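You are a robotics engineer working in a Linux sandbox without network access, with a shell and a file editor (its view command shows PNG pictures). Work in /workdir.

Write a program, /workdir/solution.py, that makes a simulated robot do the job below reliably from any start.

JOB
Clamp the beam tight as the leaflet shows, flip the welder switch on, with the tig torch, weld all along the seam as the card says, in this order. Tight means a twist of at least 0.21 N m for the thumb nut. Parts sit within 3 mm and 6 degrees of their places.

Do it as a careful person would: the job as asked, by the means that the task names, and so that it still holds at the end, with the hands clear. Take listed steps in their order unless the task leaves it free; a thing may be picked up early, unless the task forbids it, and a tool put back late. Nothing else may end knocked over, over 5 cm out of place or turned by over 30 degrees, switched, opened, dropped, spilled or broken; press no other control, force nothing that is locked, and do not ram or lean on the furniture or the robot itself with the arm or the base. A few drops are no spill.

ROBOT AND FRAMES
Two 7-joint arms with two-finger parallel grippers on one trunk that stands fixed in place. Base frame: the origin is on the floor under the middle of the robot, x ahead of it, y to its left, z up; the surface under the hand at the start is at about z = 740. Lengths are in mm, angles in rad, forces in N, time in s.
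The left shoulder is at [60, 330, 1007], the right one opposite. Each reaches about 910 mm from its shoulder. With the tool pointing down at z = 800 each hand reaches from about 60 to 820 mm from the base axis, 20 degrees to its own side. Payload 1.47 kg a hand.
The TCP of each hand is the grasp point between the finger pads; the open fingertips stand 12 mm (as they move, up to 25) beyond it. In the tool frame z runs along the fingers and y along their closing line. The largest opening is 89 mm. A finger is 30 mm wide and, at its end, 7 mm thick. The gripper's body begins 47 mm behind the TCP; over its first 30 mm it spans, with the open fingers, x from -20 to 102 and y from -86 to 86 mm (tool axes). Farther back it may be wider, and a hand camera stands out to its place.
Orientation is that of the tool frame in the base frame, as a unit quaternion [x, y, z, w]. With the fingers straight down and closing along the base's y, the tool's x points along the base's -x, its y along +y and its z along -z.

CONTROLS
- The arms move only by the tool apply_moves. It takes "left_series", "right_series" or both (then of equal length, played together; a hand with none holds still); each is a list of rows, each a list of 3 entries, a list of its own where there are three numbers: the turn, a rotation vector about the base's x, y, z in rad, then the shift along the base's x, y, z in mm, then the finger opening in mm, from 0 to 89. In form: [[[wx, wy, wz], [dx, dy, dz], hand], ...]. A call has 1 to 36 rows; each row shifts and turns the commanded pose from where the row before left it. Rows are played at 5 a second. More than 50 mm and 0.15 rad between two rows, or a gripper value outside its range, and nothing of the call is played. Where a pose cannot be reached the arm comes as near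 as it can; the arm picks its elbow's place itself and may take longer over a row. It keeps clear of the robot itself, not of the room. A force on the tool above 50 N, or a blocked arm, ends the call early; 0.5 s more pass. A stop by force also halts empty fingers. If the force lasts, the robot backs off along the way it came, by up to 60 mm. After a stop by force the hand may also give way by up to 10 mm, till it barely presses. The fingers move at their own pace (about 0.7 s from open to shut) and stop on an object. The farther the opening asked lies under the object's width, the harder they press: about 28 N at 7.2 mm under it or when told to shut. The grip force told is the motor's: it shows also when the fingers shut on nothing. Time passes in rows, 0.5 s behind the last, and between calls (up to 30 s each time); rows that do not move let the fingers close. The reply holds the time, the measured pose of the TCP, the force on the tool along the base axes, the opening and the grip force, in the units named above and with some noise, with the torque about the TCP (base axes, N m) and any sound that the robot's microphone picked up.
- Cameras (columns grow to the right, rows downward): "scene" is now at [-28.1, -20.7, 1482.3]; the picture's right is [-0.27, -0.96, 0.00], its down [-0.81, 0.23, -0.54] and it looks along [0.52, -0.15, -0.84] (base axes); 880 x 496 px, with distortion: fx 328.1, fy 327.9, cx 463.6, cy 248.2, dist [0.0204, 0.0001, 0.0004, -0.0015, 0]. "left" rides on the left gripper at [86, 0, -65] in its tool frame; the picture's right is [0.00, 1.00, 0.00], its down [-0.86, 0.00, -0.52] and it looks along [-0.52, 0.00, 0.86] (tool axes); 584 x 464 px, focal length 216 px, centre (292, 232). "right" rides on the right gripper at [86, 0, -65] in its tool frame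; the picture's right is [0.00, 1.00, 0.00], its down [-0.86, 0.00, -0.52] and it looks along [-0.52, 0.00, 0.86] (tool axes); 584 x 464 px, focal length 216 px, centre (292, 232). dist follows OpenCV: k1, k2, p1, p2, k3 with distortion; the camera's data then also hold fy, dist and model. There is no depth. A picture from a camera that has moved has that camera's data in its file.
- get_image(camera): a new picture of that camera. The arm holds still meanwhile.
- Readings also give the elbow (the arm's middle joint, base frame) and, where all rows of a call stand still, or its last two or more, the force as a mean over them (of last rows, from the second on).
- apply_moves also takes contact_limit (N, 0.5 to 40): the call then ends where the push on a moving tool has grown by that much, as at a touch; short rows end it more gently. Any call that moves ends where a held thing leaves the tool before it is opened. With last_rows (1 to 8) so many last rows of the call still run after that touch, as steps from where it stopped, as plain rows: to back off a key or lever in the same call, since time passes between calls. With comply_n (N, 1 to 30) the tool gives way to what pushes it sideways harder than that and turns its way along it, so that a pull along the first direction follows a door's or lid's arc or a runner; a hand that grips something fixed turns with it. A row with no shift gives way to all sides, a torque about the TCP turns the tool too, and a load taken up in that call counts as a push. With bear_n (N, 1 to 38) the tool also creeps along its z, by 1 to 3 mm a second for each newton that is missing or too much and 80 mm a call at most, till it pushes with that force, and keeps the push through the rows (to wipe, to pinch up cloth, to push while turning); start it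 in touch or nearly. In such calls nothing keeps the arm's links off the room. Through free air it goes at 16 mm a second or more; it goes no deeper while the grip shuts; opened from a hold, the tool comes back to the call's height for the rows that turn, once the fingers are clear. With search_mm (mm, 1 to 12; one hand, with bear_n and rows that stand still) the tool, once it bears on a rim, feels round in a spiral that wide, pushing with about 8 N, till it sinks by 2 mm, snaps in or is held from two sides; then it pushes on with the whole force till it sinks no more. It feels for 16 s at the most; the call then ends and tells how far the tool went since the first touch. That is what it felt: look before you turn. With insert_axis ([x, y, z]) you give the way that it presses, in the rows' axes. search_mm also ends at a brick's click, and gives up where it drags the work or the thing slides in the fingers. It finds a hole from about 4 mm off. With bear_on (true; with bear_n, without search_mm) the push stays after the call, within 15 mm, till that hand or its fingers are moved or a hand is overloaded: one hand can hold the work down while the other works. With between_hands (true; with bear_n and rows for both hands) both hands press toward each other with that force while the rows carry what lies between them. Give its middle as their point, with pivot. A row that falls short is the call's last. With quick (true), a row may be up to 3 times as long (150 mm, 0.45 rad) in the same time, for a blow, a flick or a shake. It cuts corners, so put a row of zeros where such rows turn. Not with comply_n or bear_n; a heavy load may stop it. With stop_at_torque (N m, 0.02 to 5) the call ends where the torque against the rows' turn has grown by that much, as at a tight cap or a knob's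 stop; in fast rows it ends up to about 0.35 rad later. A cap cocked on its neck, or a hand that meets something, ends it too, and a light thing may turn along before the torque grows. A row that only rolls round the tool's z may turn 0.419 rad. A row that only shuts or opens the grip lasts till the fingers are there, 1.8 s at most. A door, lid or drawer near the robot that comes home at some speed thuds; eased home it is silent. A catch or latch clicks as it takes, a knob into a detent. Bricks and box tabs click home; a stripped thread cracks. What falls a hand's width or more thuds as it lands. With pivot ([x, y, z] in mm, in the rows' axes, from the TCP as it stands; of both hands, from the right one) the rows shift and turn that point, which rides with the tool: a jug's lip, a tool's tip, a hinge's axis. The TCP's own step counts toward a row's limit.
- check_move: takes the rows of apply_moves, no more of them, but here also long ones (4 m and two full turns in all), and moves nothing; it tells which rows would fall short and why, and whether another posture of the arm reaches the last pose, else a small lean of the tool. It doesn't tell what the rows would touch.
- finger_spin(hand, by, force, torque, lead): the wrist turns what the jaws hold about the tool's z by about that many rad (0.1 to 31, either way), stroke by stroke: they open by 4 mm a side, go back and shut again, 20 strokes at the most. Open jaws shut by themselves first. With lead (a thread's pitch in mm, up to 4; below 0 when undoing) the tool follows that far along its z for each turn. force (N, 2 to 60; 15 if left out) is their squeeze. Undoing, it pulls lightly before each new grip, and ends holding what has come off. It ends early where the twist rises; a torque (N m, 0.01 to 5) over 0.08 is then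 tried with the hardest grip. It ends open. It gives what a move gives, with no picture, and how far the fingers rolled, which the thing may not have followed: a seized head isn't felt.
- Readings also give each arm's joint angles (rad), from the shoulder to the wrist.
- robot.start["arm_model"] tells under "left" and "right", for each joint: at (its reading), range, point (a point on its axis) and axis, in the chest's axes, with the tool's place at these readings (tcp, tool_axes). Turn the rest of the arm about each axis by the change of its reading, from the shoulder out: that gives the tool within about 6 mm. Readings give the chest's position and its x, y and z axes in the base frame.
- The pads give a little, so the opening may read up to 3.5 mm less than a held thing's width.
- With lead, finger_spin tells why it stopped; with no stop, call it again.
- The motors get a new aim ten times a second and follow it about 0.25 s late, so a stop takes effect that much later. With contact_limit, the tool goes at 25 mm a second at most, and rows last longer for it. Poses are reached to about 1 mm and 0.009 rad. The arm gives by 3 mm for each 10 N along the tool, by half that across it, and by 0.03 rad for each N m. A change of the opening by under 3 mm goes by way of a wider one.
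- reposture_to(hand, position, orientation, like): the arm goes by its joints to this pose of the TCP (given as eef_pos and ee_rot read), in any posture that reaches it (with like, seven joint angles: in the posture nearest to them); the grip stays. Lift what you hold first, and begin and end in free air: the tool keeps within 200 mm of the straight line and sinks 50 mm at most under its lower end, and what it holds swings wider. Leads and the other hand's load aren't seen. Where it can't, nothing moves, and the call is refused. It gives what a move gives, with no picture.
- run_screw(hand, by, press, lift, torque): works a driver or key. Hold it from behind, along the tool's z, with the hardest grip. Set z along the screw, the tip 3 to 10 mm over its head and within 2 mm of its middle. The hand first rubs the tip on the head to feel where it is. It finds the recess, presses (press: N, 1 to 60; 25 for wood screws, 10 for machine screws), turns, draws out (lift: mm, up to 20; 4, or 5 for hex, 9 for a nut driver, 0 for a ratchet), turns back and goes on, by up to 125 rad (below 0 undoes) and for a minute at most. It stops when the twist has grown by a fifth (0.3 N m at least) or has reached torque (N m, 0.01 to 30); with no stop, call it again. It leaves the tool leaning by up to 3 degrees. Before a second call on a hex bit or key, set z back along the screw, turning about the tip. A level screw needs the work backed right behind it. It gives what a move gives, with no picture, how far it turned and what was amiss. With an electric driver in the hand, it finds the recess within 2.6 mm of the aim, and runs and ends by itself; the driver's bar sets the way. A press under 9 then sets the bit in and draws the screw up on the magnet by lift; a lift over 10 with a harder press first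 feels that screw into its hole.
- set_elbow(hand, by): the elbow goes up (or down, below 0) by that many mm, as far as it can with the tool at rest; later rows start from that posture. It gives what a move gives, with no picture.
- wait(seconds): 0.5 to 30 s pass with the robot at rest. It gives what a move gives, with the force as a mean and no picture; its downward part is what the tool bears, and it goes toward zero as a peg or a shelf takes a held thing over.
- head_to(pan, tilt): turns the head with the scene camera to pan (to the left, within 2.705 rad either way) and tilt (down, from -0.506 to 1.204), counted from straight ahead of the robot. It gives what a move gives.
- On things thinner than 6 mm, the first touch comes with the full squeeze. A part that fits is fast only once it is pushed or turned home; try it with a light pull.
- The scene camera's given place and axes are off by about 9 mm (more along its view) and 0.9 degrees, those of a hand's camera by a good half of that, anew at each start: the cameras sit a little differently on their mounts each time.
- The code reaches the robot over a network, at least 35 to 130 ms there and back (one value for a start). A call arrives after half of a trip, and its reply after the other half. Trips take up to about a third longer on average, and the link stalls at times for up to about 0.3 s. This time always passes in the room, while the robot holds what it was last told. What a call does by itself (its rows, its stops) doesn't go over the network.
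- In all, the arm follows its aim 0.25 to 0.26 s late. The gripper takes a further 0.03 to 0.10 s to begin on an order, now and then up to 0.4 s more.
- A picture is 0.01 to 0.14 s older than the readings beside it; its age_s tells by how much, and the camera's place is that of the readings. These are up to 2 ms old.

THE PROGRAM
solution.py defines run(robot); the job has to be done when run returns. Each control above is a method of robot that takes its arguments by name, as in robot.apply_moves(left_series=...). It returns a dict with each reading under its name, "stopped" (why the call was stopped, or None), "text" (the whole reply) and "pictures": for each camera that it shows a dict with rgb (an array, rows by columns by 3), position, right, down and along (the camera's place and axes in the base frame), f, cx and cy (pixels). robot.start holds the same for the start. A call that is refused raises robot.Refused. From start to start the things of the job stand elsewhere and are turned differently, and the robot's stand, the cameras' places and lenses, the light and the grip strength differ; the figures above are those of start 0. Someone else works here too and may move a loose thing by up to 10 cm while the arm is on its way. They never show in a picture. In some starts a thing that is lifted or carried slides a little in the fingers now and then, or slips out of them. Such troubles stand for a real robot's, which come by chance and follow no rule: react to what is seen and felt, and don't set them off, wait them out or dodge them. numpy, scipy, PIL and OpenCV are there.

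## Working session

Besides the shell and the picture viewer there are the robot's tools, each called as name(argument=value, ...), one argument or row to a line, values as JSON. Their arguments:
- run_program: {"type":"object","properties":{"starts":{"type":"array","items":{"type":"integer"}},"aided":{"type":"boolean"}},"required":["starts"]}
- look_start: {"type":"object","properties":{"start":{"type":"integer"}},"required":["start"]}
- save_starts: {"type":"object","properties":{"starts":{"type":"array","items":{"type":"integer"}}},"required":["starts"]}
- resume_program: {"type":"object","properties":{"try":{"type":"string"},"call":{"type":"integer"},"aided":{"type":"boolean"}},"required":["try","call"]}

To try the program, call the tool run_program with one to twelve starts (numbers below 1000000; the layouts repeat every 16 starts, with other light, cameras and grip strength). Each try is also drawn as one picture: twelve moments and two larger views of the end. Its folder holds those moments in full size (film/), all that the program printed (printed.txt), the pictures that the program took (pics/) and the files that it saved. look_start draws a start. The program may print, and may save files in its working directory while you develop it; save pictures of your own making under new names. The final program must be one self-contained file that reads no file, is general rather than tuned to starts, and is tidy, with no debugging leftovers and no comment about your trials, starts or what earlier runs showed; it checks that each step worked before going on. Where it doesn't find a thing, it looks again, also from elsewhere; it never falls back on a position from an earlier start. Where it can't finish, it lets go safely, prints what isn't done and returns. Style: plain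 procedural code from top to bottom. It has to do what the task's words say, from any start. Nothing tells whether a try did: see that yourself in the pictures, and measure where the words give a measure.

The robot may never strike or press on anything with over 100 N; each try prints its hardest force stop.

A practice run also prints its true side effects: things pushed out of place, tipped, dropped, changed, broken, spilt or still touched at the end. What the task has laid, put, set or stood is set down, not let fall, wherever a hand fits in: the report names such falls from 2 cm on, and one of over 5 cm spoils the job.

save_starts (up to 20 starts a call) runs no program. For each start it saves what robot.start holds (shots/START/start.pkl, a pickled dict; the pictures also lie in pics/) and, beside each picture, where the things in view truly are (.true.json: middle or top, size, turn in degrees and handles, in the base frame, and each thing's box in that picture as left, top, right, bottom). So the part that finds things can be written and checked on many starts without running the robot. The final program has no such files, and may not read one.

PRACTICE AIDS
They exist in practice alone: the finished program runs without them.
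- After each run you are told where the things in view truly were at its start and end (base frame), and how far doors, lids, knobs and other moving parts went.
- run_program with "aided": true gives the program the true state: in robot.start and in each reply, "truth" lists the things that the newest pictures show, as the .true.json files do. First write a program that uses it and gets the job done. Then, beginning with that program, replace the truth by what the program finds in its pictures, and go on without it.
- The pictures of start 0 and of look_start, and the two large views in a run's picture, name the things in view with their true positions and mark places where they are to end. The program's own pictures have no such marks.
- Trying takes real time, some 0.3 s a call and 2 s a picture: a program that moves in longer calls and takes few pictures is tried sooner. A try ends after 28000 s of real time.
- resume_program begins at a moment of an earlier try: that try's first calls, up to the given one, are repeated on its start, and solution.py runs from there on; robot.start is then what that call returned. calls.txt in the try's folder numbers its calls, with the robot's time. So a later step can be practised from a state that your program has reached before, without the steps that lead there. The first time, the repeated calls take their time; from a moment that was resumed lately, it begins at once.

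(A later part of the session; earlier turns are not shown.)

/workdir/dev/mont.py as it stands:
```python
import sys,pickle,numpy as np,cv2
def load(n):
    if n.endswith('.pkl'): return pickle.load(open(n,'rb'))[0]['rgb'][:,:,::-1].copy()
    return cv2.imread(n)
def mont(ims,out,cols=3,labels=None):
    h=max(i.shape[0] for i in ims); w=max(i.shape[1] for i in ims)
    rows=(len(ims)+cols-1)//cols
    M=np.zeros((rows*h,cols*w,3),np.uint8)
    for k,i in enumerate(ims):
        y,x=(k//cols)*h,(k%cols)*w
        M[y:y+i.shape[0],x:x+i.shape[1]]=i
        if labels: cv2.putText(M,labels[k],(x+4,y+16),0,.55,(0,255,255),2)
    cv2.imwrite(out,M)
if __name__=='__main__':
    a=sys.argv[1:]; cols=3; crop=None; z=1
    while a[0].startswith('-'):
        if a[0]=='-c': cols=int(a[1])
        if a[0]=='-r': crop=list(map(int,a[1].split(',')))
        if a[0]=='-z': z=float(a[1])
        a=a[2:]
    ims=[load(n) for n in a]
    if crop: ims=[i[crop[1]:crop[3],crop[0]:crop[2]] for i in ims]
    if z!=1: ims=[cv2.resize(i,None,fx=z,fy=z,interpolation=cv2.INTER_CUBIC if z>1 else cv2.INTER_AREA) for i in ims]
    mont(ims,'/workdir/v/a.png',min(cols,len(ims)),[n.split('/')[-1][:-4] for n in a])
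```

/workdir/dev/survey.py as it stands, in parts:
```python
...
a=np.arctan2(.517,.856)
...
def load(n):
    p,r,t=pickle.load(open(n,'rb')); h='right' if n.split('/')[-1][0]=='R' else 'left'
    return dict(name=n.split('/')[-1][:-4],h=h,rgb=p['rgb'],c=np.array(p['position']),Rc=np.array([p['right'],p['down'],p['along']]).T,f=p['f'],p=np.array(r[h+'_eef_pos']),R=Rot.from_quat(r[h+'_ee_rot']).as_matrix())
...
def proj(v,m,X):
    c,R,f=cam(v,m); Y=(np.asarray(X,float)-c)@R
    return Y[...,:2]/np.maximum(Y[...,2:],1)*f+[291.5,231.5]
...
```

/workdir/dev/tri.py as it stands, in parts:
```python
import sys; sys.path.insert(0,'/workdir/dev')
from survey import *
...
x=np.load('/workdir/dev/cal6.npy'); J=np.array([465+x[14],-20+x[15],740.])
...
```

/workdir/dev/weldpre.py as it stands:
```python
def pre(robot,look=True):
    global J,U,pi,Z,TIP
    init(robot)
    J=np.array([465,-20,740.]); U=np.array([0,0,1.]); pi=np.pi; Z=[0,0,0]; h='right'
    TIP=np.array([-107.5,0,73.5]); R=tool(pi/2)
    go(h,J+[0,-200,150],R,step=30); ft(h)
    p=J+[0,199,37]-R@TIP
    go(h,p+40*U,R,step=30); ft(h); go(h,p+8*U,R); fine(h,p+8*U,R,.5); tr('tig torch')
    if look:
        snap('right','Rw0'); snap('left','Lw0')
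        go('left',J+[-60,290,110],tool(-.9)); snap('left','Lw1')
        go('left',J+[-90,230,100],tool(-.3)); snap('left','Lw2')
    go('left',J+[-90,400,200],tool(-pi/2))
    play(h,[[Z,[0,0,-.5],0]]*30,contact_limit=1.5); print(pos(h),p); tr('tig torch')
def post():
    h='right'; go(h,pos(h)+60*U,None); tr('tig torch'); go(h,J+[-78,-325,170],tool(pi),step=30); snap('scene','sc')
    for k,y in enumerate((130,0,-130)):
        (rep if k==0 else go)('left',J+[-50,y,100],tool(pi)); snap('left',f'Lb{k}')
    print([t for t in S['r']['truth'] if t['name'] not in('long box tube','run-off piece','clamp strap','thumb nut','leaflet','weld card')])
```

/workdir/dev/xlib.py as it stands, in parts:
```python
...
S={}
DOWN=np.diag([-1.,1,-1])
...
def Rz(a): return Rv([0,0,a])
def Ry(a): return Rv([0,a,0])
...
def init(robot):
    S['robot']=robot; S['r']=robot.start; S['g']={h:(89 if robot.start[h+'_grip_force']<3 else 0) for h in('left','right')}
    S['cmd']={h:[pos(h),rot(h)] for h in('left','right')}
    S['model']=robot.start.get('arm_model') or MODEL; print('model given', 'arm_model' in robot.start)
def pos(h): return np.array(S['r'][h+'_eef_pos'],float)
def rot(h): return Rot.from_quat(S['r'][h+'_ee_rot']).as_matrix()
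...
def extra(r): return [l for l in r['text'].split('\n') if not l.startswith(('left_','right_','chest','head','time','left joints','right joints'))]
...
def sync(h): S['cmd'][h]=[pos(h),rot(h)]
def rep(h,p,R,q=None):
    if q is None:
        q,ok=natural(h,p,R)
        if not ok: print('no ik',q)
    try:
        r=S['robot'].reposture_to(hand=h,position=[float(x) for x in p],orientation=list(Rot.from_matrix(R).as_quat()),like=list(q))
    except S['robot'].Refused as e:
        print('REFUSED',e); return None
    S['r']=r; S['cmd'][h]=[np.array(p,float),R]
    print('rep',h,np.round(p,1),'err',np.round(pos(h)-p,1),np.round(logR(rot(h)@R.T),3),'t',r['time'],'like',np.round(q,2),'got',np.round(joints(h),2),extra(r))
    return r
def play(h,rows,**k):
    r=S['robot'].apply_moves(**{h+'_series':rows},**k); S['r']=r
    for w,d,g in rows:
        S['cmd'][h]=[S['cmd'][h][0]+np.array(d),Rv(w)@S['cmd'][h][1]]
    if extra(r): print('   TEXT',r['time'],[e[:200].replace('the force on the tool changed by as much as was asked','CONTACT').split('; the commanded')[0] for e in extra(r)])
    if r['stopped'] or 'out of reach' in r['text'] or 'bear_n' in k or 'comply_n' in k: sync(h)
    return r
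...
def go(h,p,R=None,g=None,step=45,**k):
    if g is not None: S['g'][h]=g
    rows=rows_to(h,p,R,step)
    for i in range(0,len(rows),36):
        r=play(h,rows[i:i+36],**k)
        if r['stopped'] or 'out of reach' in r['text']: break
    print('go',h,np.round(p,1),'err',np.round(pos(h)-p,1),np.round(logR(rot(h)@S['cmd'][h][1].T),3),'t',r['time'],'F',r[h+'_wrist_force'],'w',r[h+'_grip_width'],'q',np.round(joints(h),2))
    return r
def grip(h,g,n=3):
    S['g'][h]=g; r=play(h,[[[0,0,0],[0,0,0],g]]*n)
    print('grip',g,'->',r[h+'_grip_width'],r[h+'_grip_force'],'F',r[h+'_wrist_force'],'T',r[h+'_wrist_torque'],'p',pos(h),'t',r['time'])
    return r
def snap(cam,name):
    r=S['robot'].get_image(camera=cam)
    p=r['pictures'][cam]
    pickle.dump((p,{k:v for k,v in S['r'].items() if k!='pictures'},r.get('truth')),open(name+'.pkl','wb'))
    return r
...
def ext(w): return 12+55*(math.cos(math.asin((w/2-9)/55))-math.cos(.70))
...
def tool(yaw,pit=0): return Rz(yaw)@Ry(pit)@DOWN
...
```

View /workdir/v/a.png

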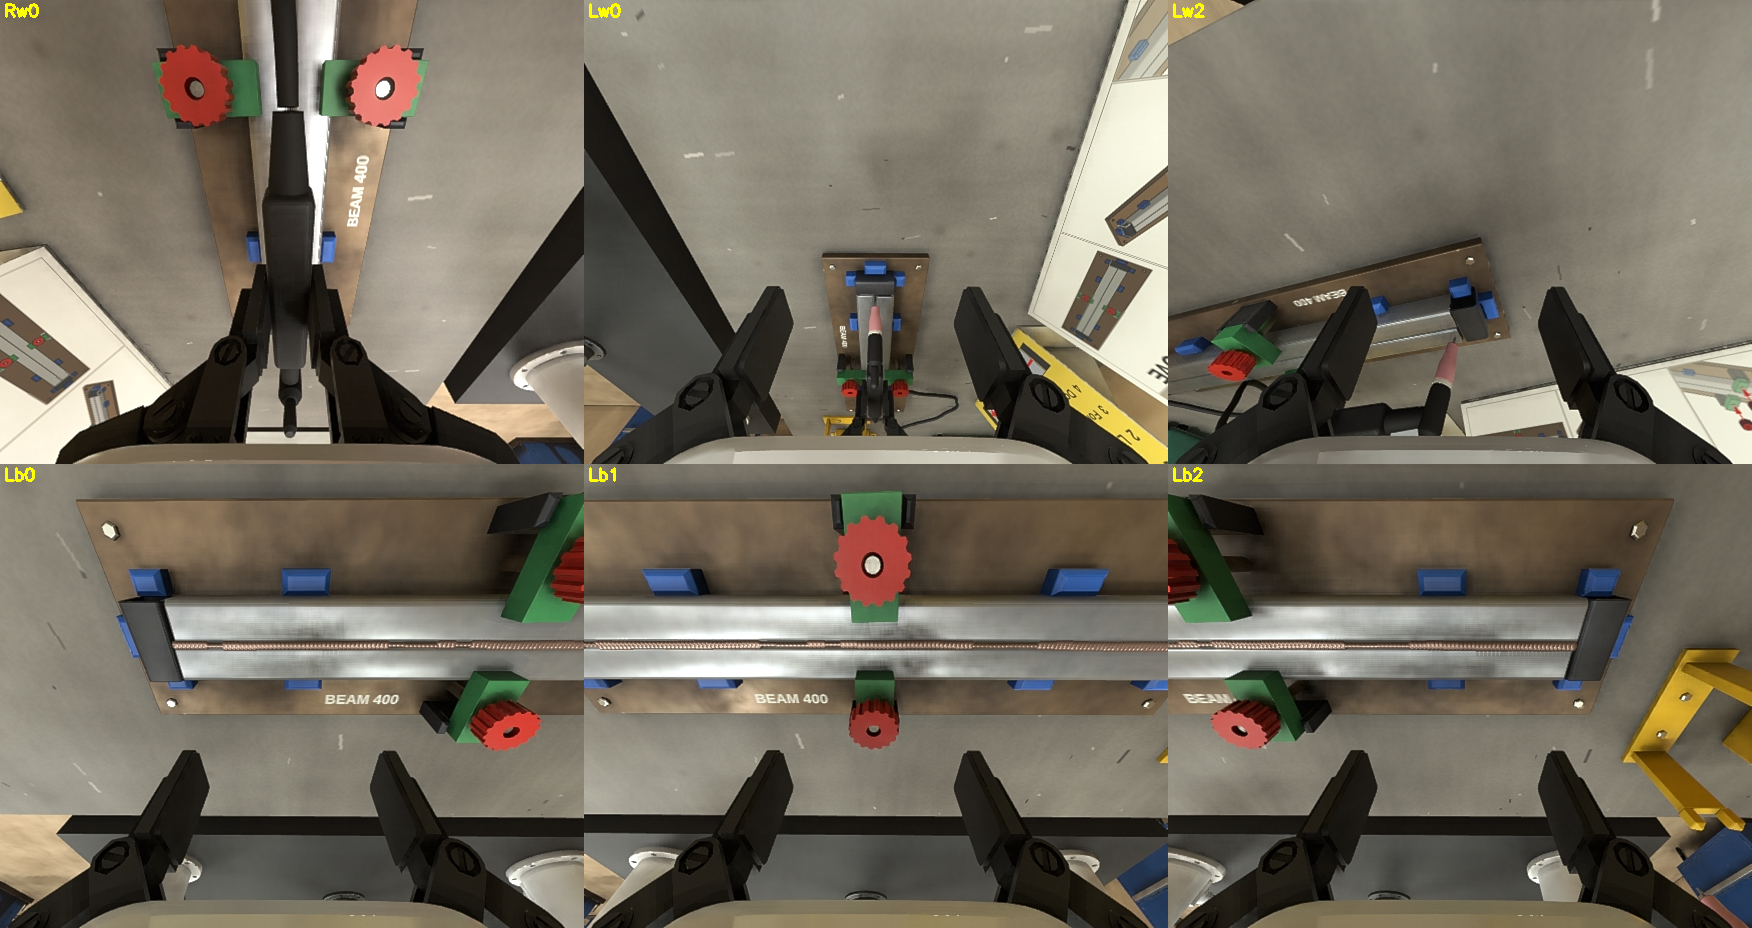

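```bash
cd /workdir; cat > dev/bead.py <<'E'
import sys; sys.path.insert(0,'/workdir/dev')
from tri import *
out=[]
for d in sys.argv[1:]:
  for k,y0 in enumerate((135,0,-135)):
    v=load(f'/workdir/runs/{d}/Lb{k}.pkl')
    ys=np.arange(y0+75,y0-75,-.1); xs=np.arange(7,-7,-.1)
    P=np.stack(np.broadcast_arrays(xs[:,None],ys[None,:],37.5),-1)+J
    uv=proj(v,x[:7],P).astype(np.float32)
    im=cv2.remap(v['rgb'][:,:,::-1],uv[...,0],uv[...,1],cv2.INTER_CUBIC)
    for y in range(-200,201,20):
        if abs(y-y0)<75: cv2.putText(im,str(y),(int((y0+75-y)*10),14),0,.5,(0,0,255),1)
    out.append(im)
  out.append(np.zeros((8,im.shape[1],3),np.uint8))
cv2.imwrite('/workdir/v/a.png',np.vstack(out))
E
python3 dev/bead.py 006_start6
```

```text
(no output)
```

View /workdir/v/a.png

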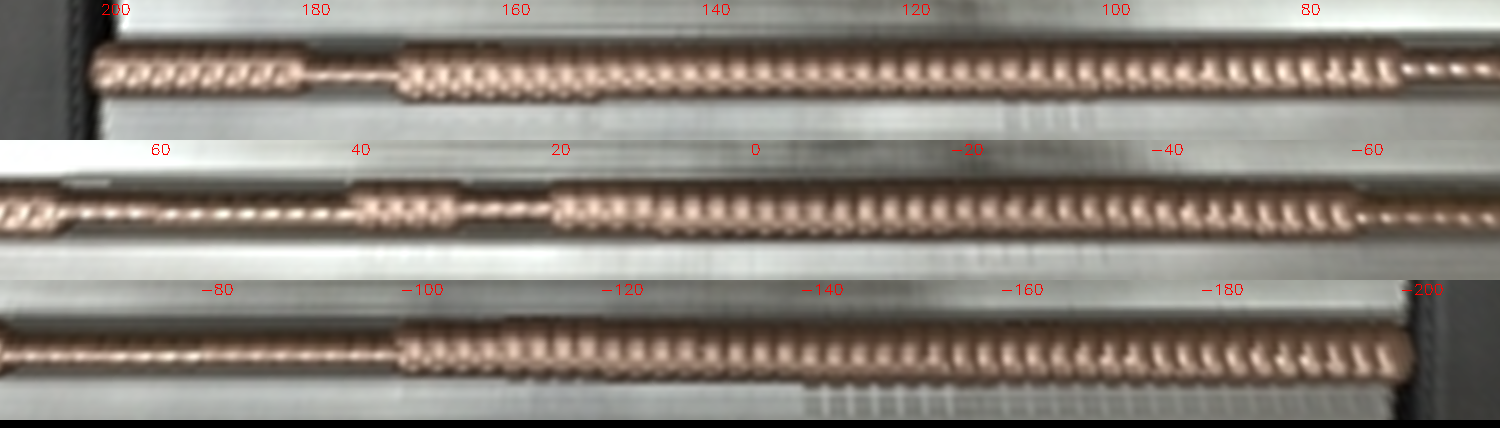

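```bash
cd /workdir; cat >> dev/weldpre.py <<'E'
def paced(rr,step=49.9,**k):
    h='right'
    ll=[[Z,Z,89]]+[[Z,[0,0,step*(1 if i%4<2 else -1)],89] for i in range(len(rr)-2)]+[[Z,Z,89]]
    t=S['r']['time']
    r=S['robot'].apply_moves(right_series=rr,left_series=ll,contact_limit=8,**k); S['r']=r; sync(h); sync('left'); print('PACED',r['time']-t,extra(r),pos(h))
E
sed -i 's/^    print(\[t for t in S.*$//' dev/weldpre.py
sed -i "s/^    print('go',h/    if 0: print('go',h/; s/^    print('rep',h/    if 0: print('rep',h/" dev/xlib.py
cat dev/xlib.py dev/weldpre.py > solution.py; cat >> solution.py <<'E'
def run(robot):
    pre(robot,False); h='right'
    paced([[Z,[0,0,851.5-pos(h)[2]],0]]+[[Z,[0,-400/34,8/34],0]]*34+[[Z,[0,0,25],0]])
    post()
E
```

```text
(no output)
```

resume_program(
  try="005_start6",
  call=288,
  aided=true,
)

```text
start 6: the program ran to its end; ended at 619 s after 21 calls; force stops 0; side effects: none; picture: runs/007_start6/film.png
truly, at the start (base frame, mm): long box tube middle [271.0, -44.0, 752.0], turned -96.0 degrees; run-off piece middle [541.0, 369.0, 752.0], turned -83.0 degrees; clamp strap middle [368.0, 301.0, 747.0], turned 137.0 degrees; long box tube middle [344.0, -2.0, 752.0], turned -93.0 degrees; run-off piece middle [345.0, 442.0, 752.0], turned 108.0 degrees; clamp strap middle [538.0, 294.0, 747.0], turned -39.0 degrees; thumb nut middle [344.0, 365.0, 748.0], turned -80.0 degrees; thumb nut middle [443.0, 377.0, 748.0], turned 73.0 degrees; welder switch middle [400.0, -460.0, 791.0], turned to 0.0 degrees (shut 0.0, open 90.0); tig torch middle [374.0, -345.0, 804.0], turned 0.0 degrees; beam jig middle [465.0, -20.0, 772.0], turned -90.0 degrees
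truly, at the end (base frame, mm): long box tube middle [452.0, -19.0, 764.0], turned -90.0 degrees; run-off piece middle [464.0, 194.0, 764.0], turned 0.0 degrees; clamp strap middle [423.0, -20.0, 784.0], turned 90.0 degrees; long box tube middle [478.0, -21.0, 764.0], turned -90.0 degrees; run-off piece middle [466.0, -234.0, 764.0], turned -180.0 degrees; clamp strap middle [507.0, -20.0, 784.0], turned -89.0 degrees; thumb nut middle [423.0, -20.0, 799.0], turned 97.0 degrees; thumb nut middle [507.0, -20.0, 799.0], turned 138.0 degrees; welder switch middle [400.0, -460.0, 791.0], turned to 90.0 degrees (shut 0.0, open 90.0); tig torch middle [374.0, -345.0, 880.0], turned 0.0 degrees; beam jig middle [465.0, -20.0, 772.0], turned -90.0 degrees; tig lead middle [614.0, -370.0, 776.0]; weld card middle [789.0, -80.0, 847.0], turned -90.0 degrees
truly, parts that move: welder switch turns from 0 (shut) to 90 (open) degrees: 0 at the start, 0 to 90 on the way, 90 at the end
model given True
  F [-0.6, 0.0, -1.6] T [0.0, 0.02, 0.06] w 20.1 [ 466.2 -220.2  890.1] []
  F [-0.8, 0.7, -1.4] T [0.01, 0.01, 0.0] w 20.1 [465.4  70.2 891.8] []
  fine 3 [-0.1  0.5  0.3] [ 0.006 -0.     0.003]
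  TRUTH {'name': 'tig torch', 'centre': [465.0, 85.0, 830.0], 'yaw': -90.0, 'tilt': 0, 'foot_top_z': [784.0, 876.0], 'handles': [[465.0, 72.0, 842.0]]}
   TEXT 539.7 ['stopped in row 22 (right hand): CONTACT']
[465.   71.5 849.3] [465.   71.5 850.5]
  TRUTH {'name': 'tig torch', 'centre': [465.0, 84.0, 820.0], 'yaw': -90.0, 'tilt': 0, 'foot_top_z': [775.0, 866.0], 'handles': [[465.0, 71.0, 833.0]]}
PACED 70.59999999999991 [] [ 464.8 -329.1  883. ]
  TRUTH {'name': 'tig torch', 'centre': [464.0, -316.0, 913.0], 'yaw': -90.0, 'tilt': 0, 'foot_top_z': [868.0, 958.0], 'handles': [[464.0, -329.0, 925.0]]}
```

```bash
cd /workdir; cat dev/xlib.py dev/weldpre.py > solution.py; cat >> solution.py <<'E'
def run(robot):
    pre(robot,False); h='right'
    v=np.linspace(8.3,1.5,34)
    print(np.round(np.c_[200-np.cumsum(v*2.4),v],1).tolist())
    paced([[Z,[0,0,854-pos(h)[2]],0]]+[[Z,[0,-a*2.4,0],0] for a in v]+[[Z,[0,0,25],0]],59.9,quick=True)
    post()
E
```

```text
(no output)
```

resume_program(
  try="005_start6",
  call=288,
  aided=true,
)

```text
start 6: the program ran to its end; ended at 568 s after 21 calls; force stops 0; side effects: none; picture: runs/008_start6/film.png
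truly, at the start (base frame, mm): long box tube middle [271.0, -44.0, 752.0], turned -96.0 degrees; run-off piece middle [541.0, 369.0, 752.0], turned -83.0 degrees; clamp strap middle [368.0, 301.0, 747.0], turned 137.0 degrees; long box tube middle [344.0, -2.0, 752.0], turned -93.0 degrees; run-off piece middle [345.0, 442.0, 752.0], turned 108.0 degrees; clamp strap middle [538.0, 294.0, 747.0], turned -39.0 degrees; thumb nut middle [344.0, 365.0, 748.0], turned -80.0 degrees; thumb nut middle [443.0, 377.0, 748.0], turned 73.0 degrees; welder switch middle [400.0, -460.0, 791.0], turned to 0.0 degrees (shut 0.0, open 90.0); tig torch middle [374.0, -345.0, 804.0], turned 0.0 degrees; beam jig middle [465.0, -20.0, 772.0], turned -90.0 degrees
truly, at the end (base frame, mm): long box tube middle [452.0, -19.0, 764.0], turned -90.0 degrees; run-off piece middle [464.0, 194.0, 764.0], turned 0.0 degrees; clamp strap middle [423.0, -20.0, 784.0], turned 90.0 degrees; long box tube middle [478.0, -21.0, 764.0], turned -90.0 degrees; run-off piece middle [466.0, -234.0, 764.0], turned -180.0 degrees; clamp strap middle [507.0, -20.0, 784.0], turned -89.0 degrees; thumb nut middle [423.0, -20.0, 799.0], turned 97.0 degrees; thumb nut middle [507.0, -20.0, 799.0], turned 138.0 degrees; welder switch middle [400.0, -460.0, 791.0], turned to 90.0 degrees (shut 0.0, open 90.0); tig torch middle [374.0, -345.0, 881.0], turned 0.0 degrees; beam jig middle [465.0, -20.0, 772.0], turned -90.0 degrees; tig lead middle [613.0, -369.0, 776.0]; weld card middle [789.0, -80.0, 847.0], turned -90.0 degrees
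truly, parts that move: welder switch turns from 0 (shut) to 90 (open) degrees: 0 at the start, 0 to 90 on the way, 90 at the end
model given True
  F [-0.6, 0.0, -1.6] T [0.0, 0.02, 0.06] w 20.1 [ 466.2 -220.2  890.1] []
  F [-0.8, 0.7, -1.4] T [0.01, 0.01, 0.0] w 20.1 [465.4  70.2 891.8] []
  fine 3 [-0.1  0.5  0.3] [ 0.006 -0.     0.003]
  TRUTH {'name': 'tig torch', 'centre': [465.0, 85.0, 830.0], 'yaw': -90.0, 'tilt': 0, 'foot_top_z': [784.0, 876.0], 'handles': [[465.0, 72.0, 842.0]]}
   TEXT 539.7 ['stopped in row 22 (right hand): CONTACT']
[465.   71.5 849.3] [465.   71.5 850.5]
  TRUTH {'name': 'tig torch', 'centre': [465.0, 84.0, 820.0], 'yaw': -90.0, 'tilt': 0, 'foot_top_z': [775.0, 866.0], 'handles': [[465.0, 71.0, 833.0]]}
[[180.1, 8.3], [160.7, 8.1], [141.7, 7.9], [123.3, 7.7], [105.3, 7.5], [87.9, 7.3], [70.9, 7.1], [54.5, 6.9], [38.5, 6.7], [23.1, 6.4], [8.1, 6.2], [-6.4, 6.0], [-20.4, 5.8], [-33.9, 5.6], [-46.9, 5.4], [-59.4, 5.2], [-71.4, 5.0], [-82.9, 4.8], [-93.9, 4.6], [-104.4, 4.4], [-114.5, 4.2], [-124.0, 4.0], [-133.0, 3.8], [-141.6, 3.6], [-149.6, 3.4], [-157.2, 3.1], [-164.3, 2.9], [-170.8, 2.7], [-176.9, 2.5], [-182.5, 2.3], [-187.6, 2.1], [-192.1, 1.9], [-196.2, 1.7], [-199.8, 1.5]]
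PACED 18.699999999999932 [] [ 464.7 -328.2  878.7]
  TRUTH {'name': 'tig torch', 'centre': [465.0, -315.0, 909.0], 'yaw': -90.0, 'tilt': 0, 'foot_top_z': [863.0, 954.0], 'handles': [[465.0, -328.0, 921.0]]}
```

```bash
cd /workdir; python3 dev/bead.py 007_start6 008_start6
```

```text
(no output)
```

View /workdir/v/a.png

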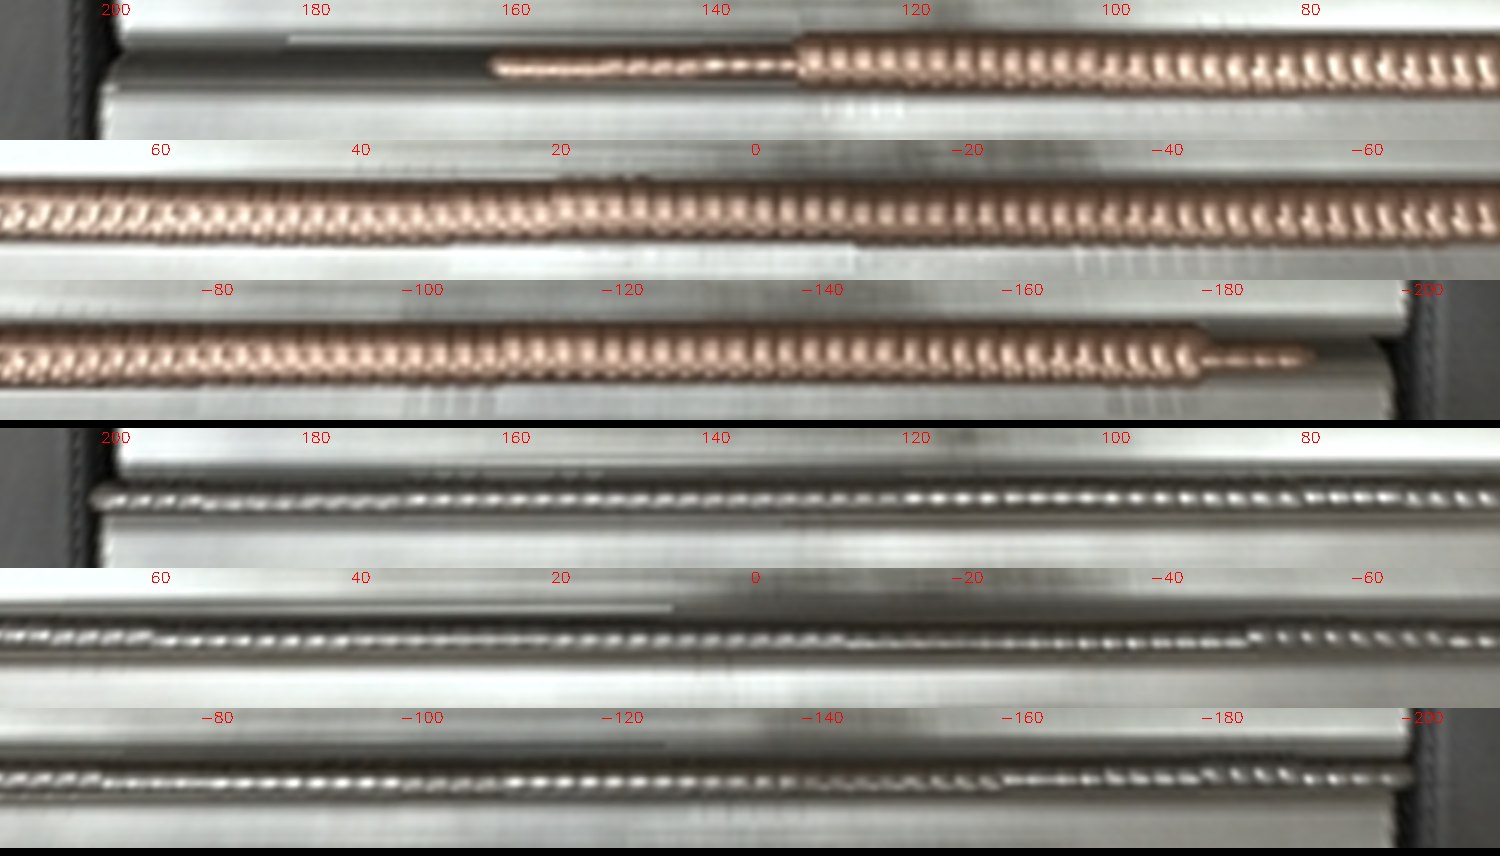

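```bash
cd /workdir/runs/004_start6; python3 ../../dev/mont.py -c 5 -r 130,0,450,464 Lro0_held.pkl Lro0_over.pkl Ltu0_hover.pkl Ltu0_over.pkl Ltu1_over.pkl Lst0_over.pkl Lst1_done.pkl Lnu0_over.pkl Lnu1_spun.pkl Ltu1_done.pkl
```

```text
(no output)
```

View /workdir/v/a.png

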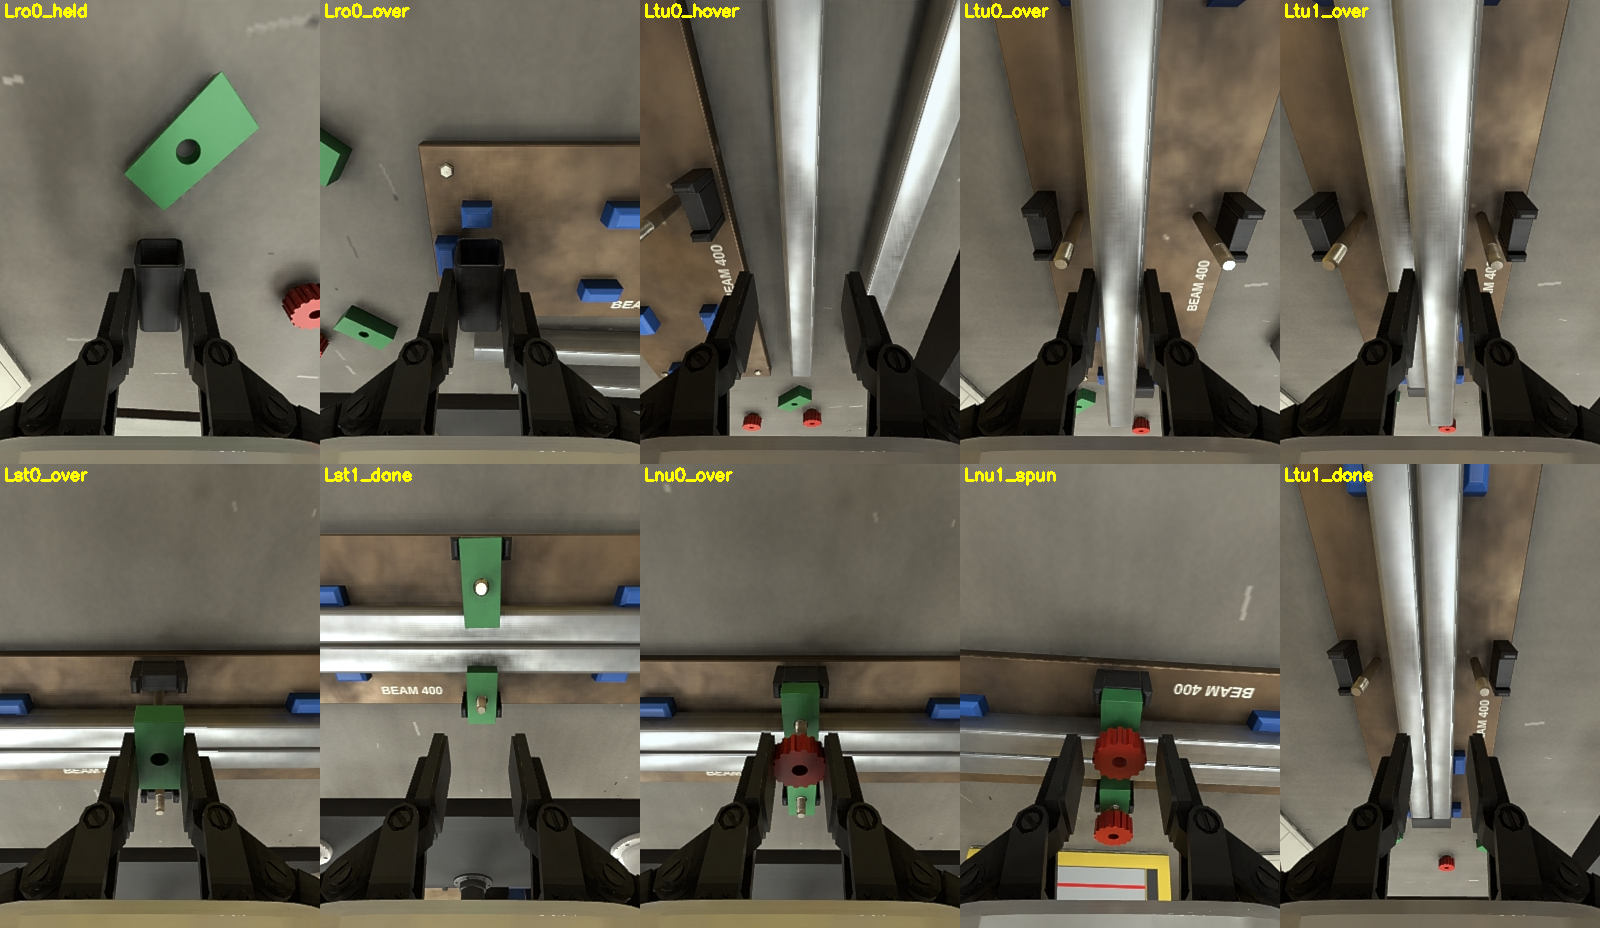

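save_starts(
  starts=[16,17,18,19,20,21,22,23,24,25,26,27,28,29,30,31,44,60,76,92],
)

```text
shots/16: start.pkl, pics/000_scene.true.json, pics/000_right.true.json, pics/000_left.true.json
shots/17: start.pkl, pics/000_scene.true.json, pics/000_right.true.json, pics/000_left.true.json
shots/18: start.pkl, pics/000_scene.true.json, pics/000_right.true.json, pics/000_left.true.json
shots/19: start.pkl, pics/000_scene.true.json, pics/000_right.true.json, pics/000_left.true.json
shots/20: start.pkl, pics/000_scene.true.json, pics/000_right.true.json, pics/000_left.true.json
shots/21: start.pkl, pics/000_scene.true.json, pics/000_right.true.json, pics/000_left.true.json
shots/22: start.pkl, pics/000_scene.true.json, pics/000_right.true.json, pics/000_left.true.json
shots/23: start.pkl, pics/000_scene.true.json, pics/000_right.true.json, pics/000_left.true.json
shots/24: start.pkl, pics/000_scene.true.json, pics/000_right.true.json, pics/000_left.true.json
shots/25: start.pkl, pics/000_scene.true.json, pics/000_right.true.json, pics/000_left.true.json
shots/26: start.pkl, pics/000_scene.true.json, pics/000_right.true.json, pics/000_left.true.json
shots/27: start.pkl, pics/000_scene.true.json, pics/000_right.true.json, pics/000_left.true.json
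shots/28: start.pkl, pics/000_scene.true.json, pics/000_right.true.json, pics/000_left.true.json
shots/29: start.pkl, pics/000_scene.true.json, pics/000_right.true.json, pics/000_left.true.json
shots/30: start.pkl, pics/000_scene.true.json, pics/000_right.true.json, pics/000_left.true.json
shots/31: start.pkl, pics/000_scene.true.json, pics/000_right.true.json, pics/000_left.true.json
shots/44: start.pkl, pics/000_scene.true.json, pics/000_right.true.json, pics/000_left.true.json
shots/60: start.pkl, pics/000_scene.true.json, pics/000_right.true.json, pics/000_left.true.json
shots/76: start.pkl, pics/000_scene.true.json, pics/000_right.true.json, pics/000_left.true.json
shots/92: start.pkl, pics/000_scene.true.json, pics/000_right.true.json, pics/000_left.true.json
```

```bash
cd /workdir; python3 - <<'E'
import json,pickle,numpy as np,sys
sys.path.insert(0,'dev')
from mont import *
def things(s):
    th={}
    for c in ['scene','left','right']:
        for t in json.load(open(f'shots/{s}/pics/000_{c}.true.json'))['things']: th[(t['name'],tuple(t['centre']))]=t
    return th
for s in list(range(16,32))+[44,60,76,92]:
    a,b=things(s),things(s%16); d=pickle.load(open(f'shots/{s}/start.pkl','rb'))
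    print(s,len(set(a)&set(b)),[k for k in a if k not in b],d['left_eef_pos'],d['pictures']['left']['f'],d['pictures']['right']['f'],d['pictures']['scene']['f'],'dist' in d['pictures']['left'])
ss=[1,2,3,4,5,7,8,9,10,11,12,13,14,15,16,17,18,19,20,28]
mont([cv2.resize(load(f'shots/{s}/pics/000_left.png')[:340],None,fx=.75,fy=.75,interpolation=cv2.INTER_AREA) for s in ss],'v/a.png',4,list(map(str,ss)))
E
```

```text
16 8 [('run-off piece', (309.0, 52.0, 752.0)), ('run-off piece', (615.0, 285.0, 752.0)), ('thumb nut', (346.0, 122.0, 748.0)), ('tig lead', (675.0, -576.0, 755.0))] [319.4, -25.1, 1151.5] 215.9 215.9 424.7 False
17 9 [('run-off piece', (308.0, 691.0, 752.0)), ('thumb nut', (618.0, 469.0, 748.0)), ('tig lead', (624.0, -126.0, 755.0)), ('weld card', (789.0, 170.0, 847.0))] [391.8, 507.0, 1098.0] 215.9 215.9 336.1 False
18 6 [('long box tube', (319.0, -35.0, 752.0)), ('run-off piece', (469.0, 366.0, 752.0)), ('long box tube', (389.0, -61.0, 752.0)), ('run-off piece', (562.0, 271.0, 752.0)), ('thumb nut', (625.0, 237.0, 748.0))] [391.6, 6.5, 1143.8] 215.9 215.9 384.9 False
19 10 [('clamp strap', (608.0, 450.0, 747.0))] [363.9, 145.2, 1146.6] 215.9 215.9 322.8 False
20 11 [('tig lead', (625.0, -226.0, 755.0))] [420.7, 192.7, 1057.7] 215.9 215.9 316.4 False
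21 8 [('run-off piece', (582.0, 351.0, 752.0)), ('clamp strap', (398.0, 353.0, 747.0)), ('thumb nut', (565.0, 517.0, 748.0))] [360.7, 152.5, 1088.1] 215.9 215.9 403.0 False
22 10 [('run-off piece', (346.0, 442.0, 752.0))] [383.3, 79.8, 1135.1] 215.9 215.9 333.7 False
23 11 [] [391.5, -4.8, 1134.5] 215.9 215.9 402.1 False
24 11 [] [462.8, 11.0, 1085.5] 215.9 215.9 300.3 False
25 11 [] [374.2, 115.2, 1074.0] 215.9 215.9 347.0 False
26 10 [('clamp strap', (574.0, 267.0, 747.0)), ('tig lead', (625.0, -326.0, 755.0))] [367.0, 136.8, 1141.4] 215.9 215.9 319.1 False
27 11 [] [347.1, 181.1, 1152.2] 215.9 215.9 393.7 False
28 8 [('run-off piece', (877.0, 198.0, 752.0)), ('clamp strap', (698.0, 326.0, 747.0)), ('thumb nut', (616.0, 483.0, 748.0))] [420.9, 192.5, 1065.6] 215.9 215.9 424.5 False
29 12 [] [386.6, 63.7, 1094.0] 215.9 215.9 322.4 False
30 12 [] [374.9, 113.4, 1117.1] 215.9 215.9 375.5 False
31 9 [('clamp strap', (640.0, -56.0, 747.0)), ('thumb nut', (338.0, 299.0, 748.0))] [388.9, 47.1, 1065.3] 215.9 215.9 375.0 False
44 11 [('lock cap', (605.0, 890.0, 748.0))] [458.2, 658.6, 1082.2] 215.9 215.9 367.0 False
60 8 [('run-off piece', (877.0, 198.0, 752.0)), ('clamp strap', (698.0, 326.0, 747.0)), ('thumb nut', (616.0, 483.0, 748.0))] [357.1, 160.6, 1099.4] 215.9 215.9 357.2 False
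76 11 [] [422.1, 189.7, 1067.4] 215.9 215.9 373.1 False
92 11 [] [360.0, 153.8, 1126.2] 215.9 215.9 312.8 False
```

View /workdir/v/a.png

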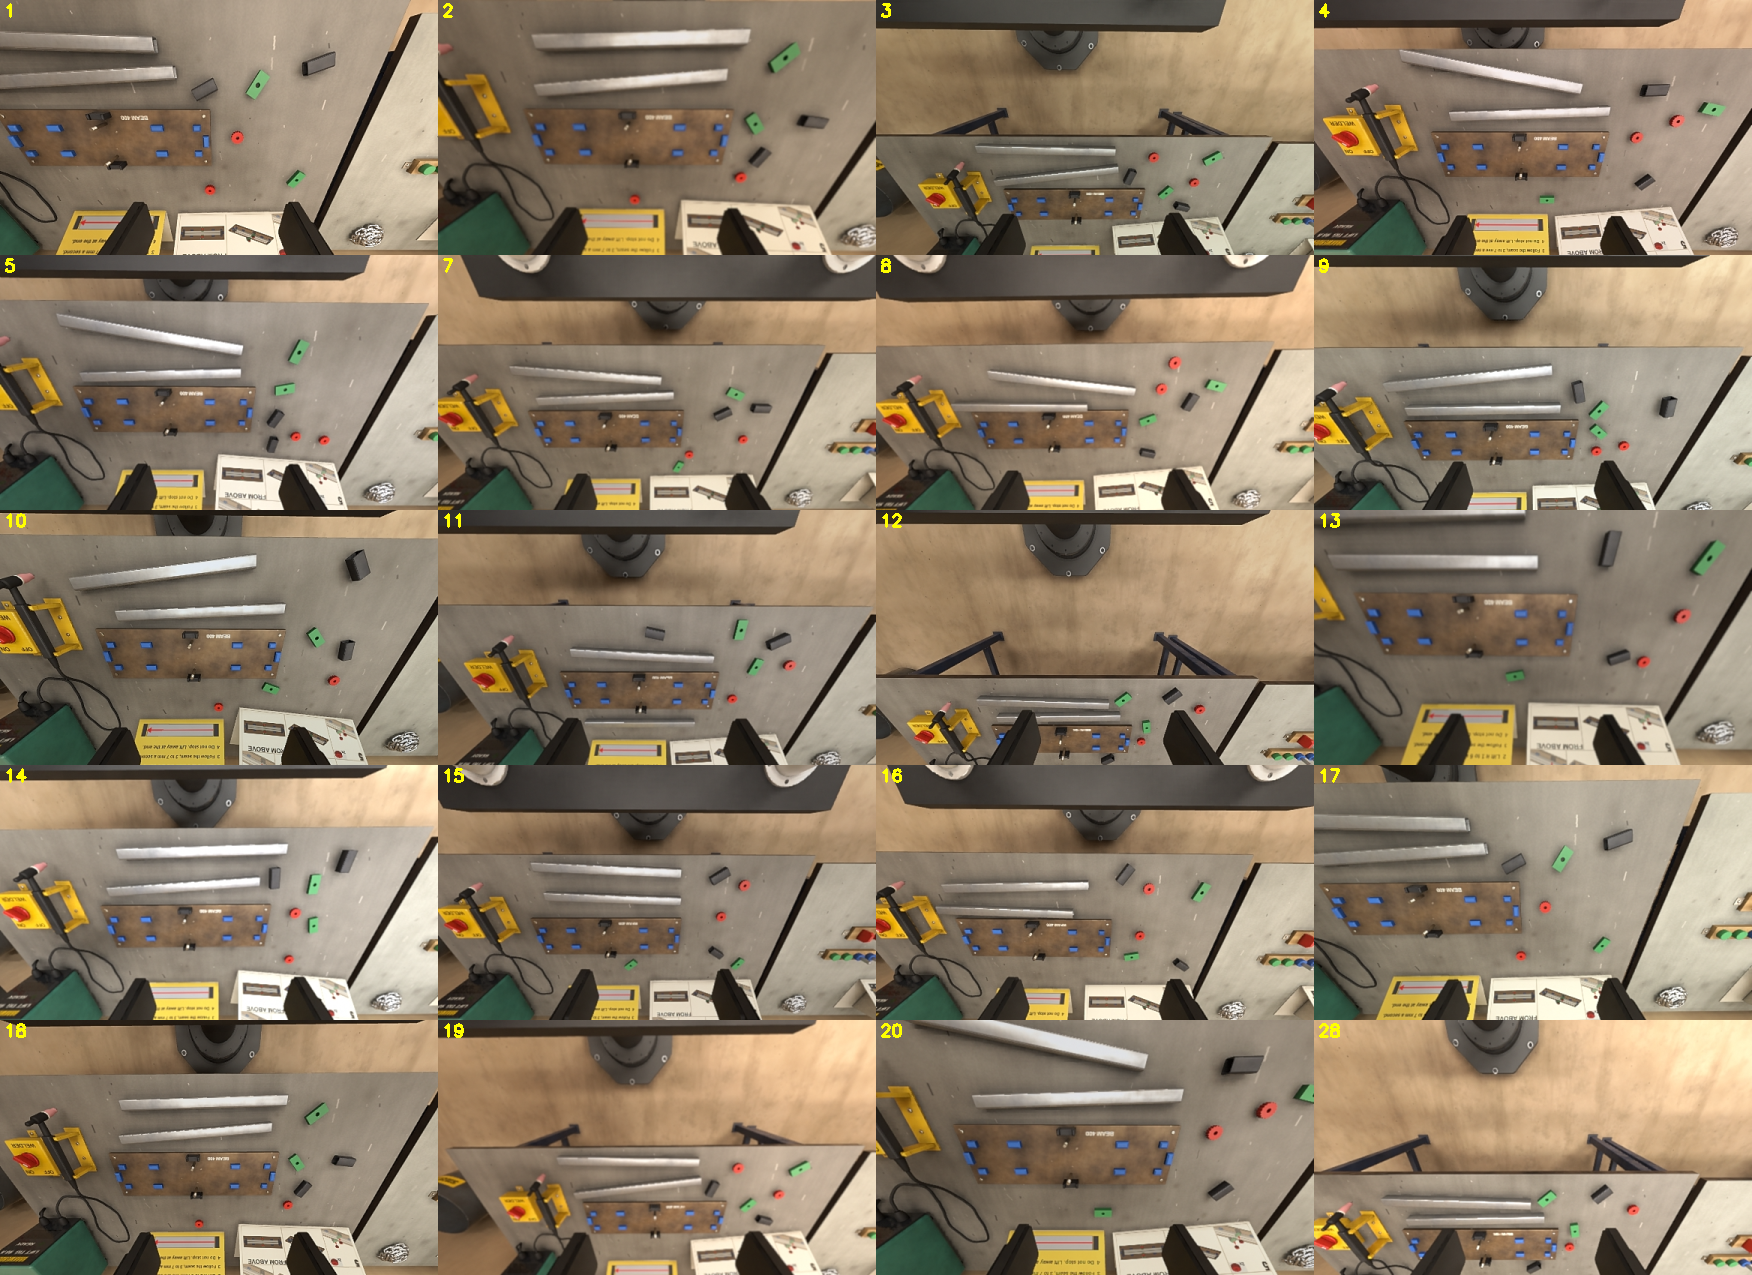

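```bash
cd /workdir; cat dev/xlib.py dev/weldpre.py > solution.py; cat >> solution.py <<'E'
def run(robot):
    init(robot); J=np.array([465,-20,740.]); h='left'; U=np.array([0,0,1.]); pi=np.pi; Z=[0,0,0]
    def yaw(p): return [t['yaw'] for t in S['r']['truth'] if t['name']=='thumb nut' and abs(t['centre'][0]-p[0])<30]
    def show(tag,r,p): print(tag,bool(r['stopped']),r[h+'_wrist_torque'],r[h+'_wrist_force'],'nut',yaw(p),'hand',round(np.degrees(np.arctan2(*rot(h)[1::-1,1])),1),r[h+'_grip_width'],r[h+'_grip_force'])
    for rows in ([[Z,[0,0,49.9],89],[Z,[0,0,-49.9],89]],[[[0,0,.149],[0,0,49.9],89],[[0,0,-.149],[0,0,-49.9],89]],[[[0,0,.4],Z,89],[[0,0,-.4],Z,89]]):
        t=S['r']['time']; r=play(h,rows,contact_limit=8); print('pace',r['time']-t)
    p=J+[42,0,51+3+ext(29)]; R=tool(pi)
    rep(h,p+70*U,R); go(h,p+30*U,R,g=42); snap(h,'La'); go(h,p,R,step=10); show('grip',grip(h,0,1),p)
    for tq in (.21,.3,.4,.5):
        r=play(h,[[[0,0,-.04],Z,0]]*8,stop_at_torque=tq); show(tq,r,p); show('wait',robot.wait(seconds=.5),p); grip(h,40,1); sync(h); grip(h,0,1)
    r=play(h,[[[0,0,.1],Z,0]]*10); show('undo',r,p)
    grip(h,42,1); go(h,p+40*U,R)
    b=-.6; R=Rz(pi-.5)@Ry(-b)@DOWN
    corner=np.array([-15,0,ext(29)]); nut=J+[42,0,51]; p=nut+2*U-R@corner+Rz(pi-.5)@np.array([2,0,0]); print(R[:,2],R[:,0],p)
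    go(h,p+40*U,R); go(h,p,R,step=8,contact_limit=5); show('grip',grip(h,0,1),nut); snap(h,'Ltilt')
    for tq in (.1,.15,.21,.3,.4):
        r=play(h,[[[0,0,-.04],Z,0]]*20,stop_at_torque=tq,pivot=list(nut-pos(h))); sync(h); show(tq,r,nut); grip(h,40,1); sync(h); go(h,p,R); grip(h,0,1)
    grip(h,42,1); go(h,p+70*U,R); rep(h,J+[0,330,170],tool(-pi/2)); grip(h,89,1)
    robot.start=S['r']
    pre(robot,False); h='right'
    paced([[Z,[0,0,855.5-pos(h)[2]],0]]+[[Z,[6/34,-400/34,0],0]]*34+[[Z,[0,0,25],0]])
    post()
E
```

```text
(no output)
```

resume_program(
  try="005_start6",
  call=288,
  aided=true,
)

```text
start 6: the program ran to its end; ended at 695 s after 72 calls; force stops 0; side effects: the machine was left at fault (fault tig set); picture: runs/010_start6/film.png
truly, at the start (base frame, mm): long box tube middle [271.0, -44.0, 752.0], turned -96.0 degrees; run-off piece middle [541.0, 369.0, 752.0], turned -83.0 degrees; clamp strap middle [368.0, 301.0, 747.0], turned 137.0 degrees; long box tube middle [344.0, -2.0, 752.0], turned -93.0 degrees; run-off piece middle [345.0, 442.0, 752.0], turned 108.0 degrees; clamp strap middle [538.0, 294.0, 747.0], turned -39.0 degrees; thumb nut middle [344.0, 365.0, 748.0], turned -80.0 degrees; thumb nut middle [443.0, 377.0, 748.0], turned 73.0 degrees; welder switch middle [400.0, -460.0, 791.0], turned to 0.0 degrees (shut 0.0, open 90.0); tig torch middle [374.0, -345.0, 804.0], turned 0.0 degrees; beam jig middle [465.0, -20.0, 772.0], turned -90.0 degrees
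truly, at the end (base frame, mm): long box tube middle [452.0, -19.0, 764.0], turned -90.0 degrees; run-off piece middle [464.0, 194.0, 764.0], turned 0.0 degrees; clamp strap middle [423.0, -20.0, 784.0], turned 90.0 degrees; long box tube middle [478.0, -21.0, 764.0], turned -90.0 degrees; run-off piece middle [466.0, -234.0, 764.0], turned -180.0 degrees; clamp strap middle [507.0, -20.0, 784.0], turned -89.0 degrees; thumb nut middle [423.0, -20.0, 799.0], turned 97.0 degrees; thumb nut middle [507.0, -20.0, 799.0], turned 135.0 degrees; welder switch middle [400.0, -460.0, 791.0], turned to 90.0 degrees (shut 0.0, open 90.0); tig torch middle [374.0, -345.0, 880.0], turned 0.0 degrees; beam jig middle [465.0, -20.0, 772.0], turned -90.0 degrees; tig lead middle [614.0, -371.0, 776.0]; weld card middle [789.0, -80.0, 847.0], turned -90.0 degrees
truly, parts that move: welder switch turns from 0 (shut) to 90 (open) degrees: 0 at the start, 0 to 90 on the way, 90 at the end
21.4] t 569.9
grip 0 -> 27.9 28.3 F [1.7, -0.5, 0.9] T [0.1, -0.03, 0.01] p [504.7 -18.3 821.8] t 572.1
   TEXT 574.7 ['stopped in row 5 (left hand): the torque grew by the amount asked']
0.15 True [-0.09, 0.02, -0.15] [3.1, 1.5, -0.8] nut [154.0] hand -128.3 27.9 27.6
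grip 40 -> 40.2 0.0 F [0.6, 0.1, 0.0] T [-0.01, -0.01, 0.0] p [504.7 -18.  821.6] t 575.7
grip 0 -> 28.2 28.3 F [-0.1, 0.3, -0.5] T [0.03, 0.0, -0.01] p [503.9 -18.  822.3] t 578.1
   TEXT 579.5 ['stopped in row 3 (left hand): the torque grew by the amount asked']
0.21 True [0.05, -0.05, -0.1] [0.0, 0.6, 1.7] nut [150.0] hand -123.9 28.2 28.0
grip 40 -> 39.3 0.1 F [-0.6, 1.0, 0.7] T [-0.01, 0.01, -0.02] p [504.1 -17.8 822.1] t 580.5
grip 0 -> 28.6 27.8 F [0.8, -0.4, 0.2] T [0.01, 0.02, 0.01] p [503.6 -17.8 821.7] t 582.4
   TEXT 587.0 ['stopped in row 11 (left hand): the torque grew by the amount asked']
0.3 True [-0.08, 0.15, 0.05] [-0.7, 0.1, -0.3] nut [142.0] hand -142.1 27.9 27.6
grip 40 -> 39.9 0.0 F [-0.5, -0.6, 0.0] T [0.0, -0.01, -0.01] p [504.9 -17.3 821.6] t 588.0
grip 0 -> 28.1 28.3 F [-0.3, -1.0, -0.2] T [0.11, -0.09, 0.02] p [504.6 -18.5 822.2] t 590.3
   TEXT 592.5 ['stopped in row 4 (left hand): the torque grew by the amount asked']
0.4 True [-0.05, 0.04, -0.06] [0.3, 0.0, -0.8] nut [135.0] hand -126.1 28.1 28.1
grip 40 -> 40.1 0.1 F [0.3, -0.1, 0.7] T [-0.01, 0.04, 0.0] p [505.  -18.2 822.3] t 593.5
grip 0 -> 27.6 28.6 F [1.3, 0.2, -1.0] T [0.05, -0.03, -0.06] p [503.3 -17.9 821.9] t 595.6
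grip 42 -> 42.2 0.1 F [0.4, 0.8, 0.4] T [0.0, 0.0, 0.02] p [503.3 -18.  821.9] t 596.6
grip 89 -> 88.8 0.1 F [-0.8, 0.5, 0.2] T [0.01, -0.01, 0.0] p [465.4 310.1 910.5] t 600.8
model given False
  F [-0.4, 0.1, -2.0] T [0.01, -0.01, 0.05] w 20.1 [ 465.4 -219.7  889.7] []
  F [-0.1, -0.1, -2.4] T [-0.01, -0.02, 0.01] w 20.1 [465.7  71.7 890.4] []
  fine 0 [ 0.2  0.4 -0.1] [ 0.001  0.001 -0.   ]
  TRUTH {'name': 'tig torch', 'centre': [465.0, 85.0, 830.0], 'yaw': -90.0, 'tilt': 0, 'foot_top_z': [784.0, 875.0], 'handles': [[465.0, 72.0, 842.0]]}
   TEXT 616.0 ['stopped in row 23 (right hand): CONTACT']
[465.6  71.4 849.1] [465.   71.5 850.5]
  TRUTH {'name': 'tig torch', 'centre': [465.0, 84.0, 820.0], 'yaw': -90.0, 'tilt': 0, 'foot_top_z': [775.0, 866.0], 'handles': [[465.0, 71.0, 833.0]]}
PACED 69.89999999999998 [] [ 472.1 -331.1  880.7]
  TRUTH {'name': 'tig torch', 'centre': [472.0, -317.0, 912.0], 'yaw': -90.0, 'tilt': 0, 'foot_top_z': [867.0, 957.0], 'handles': [[472.0, -330.0, 924.0]]}
```

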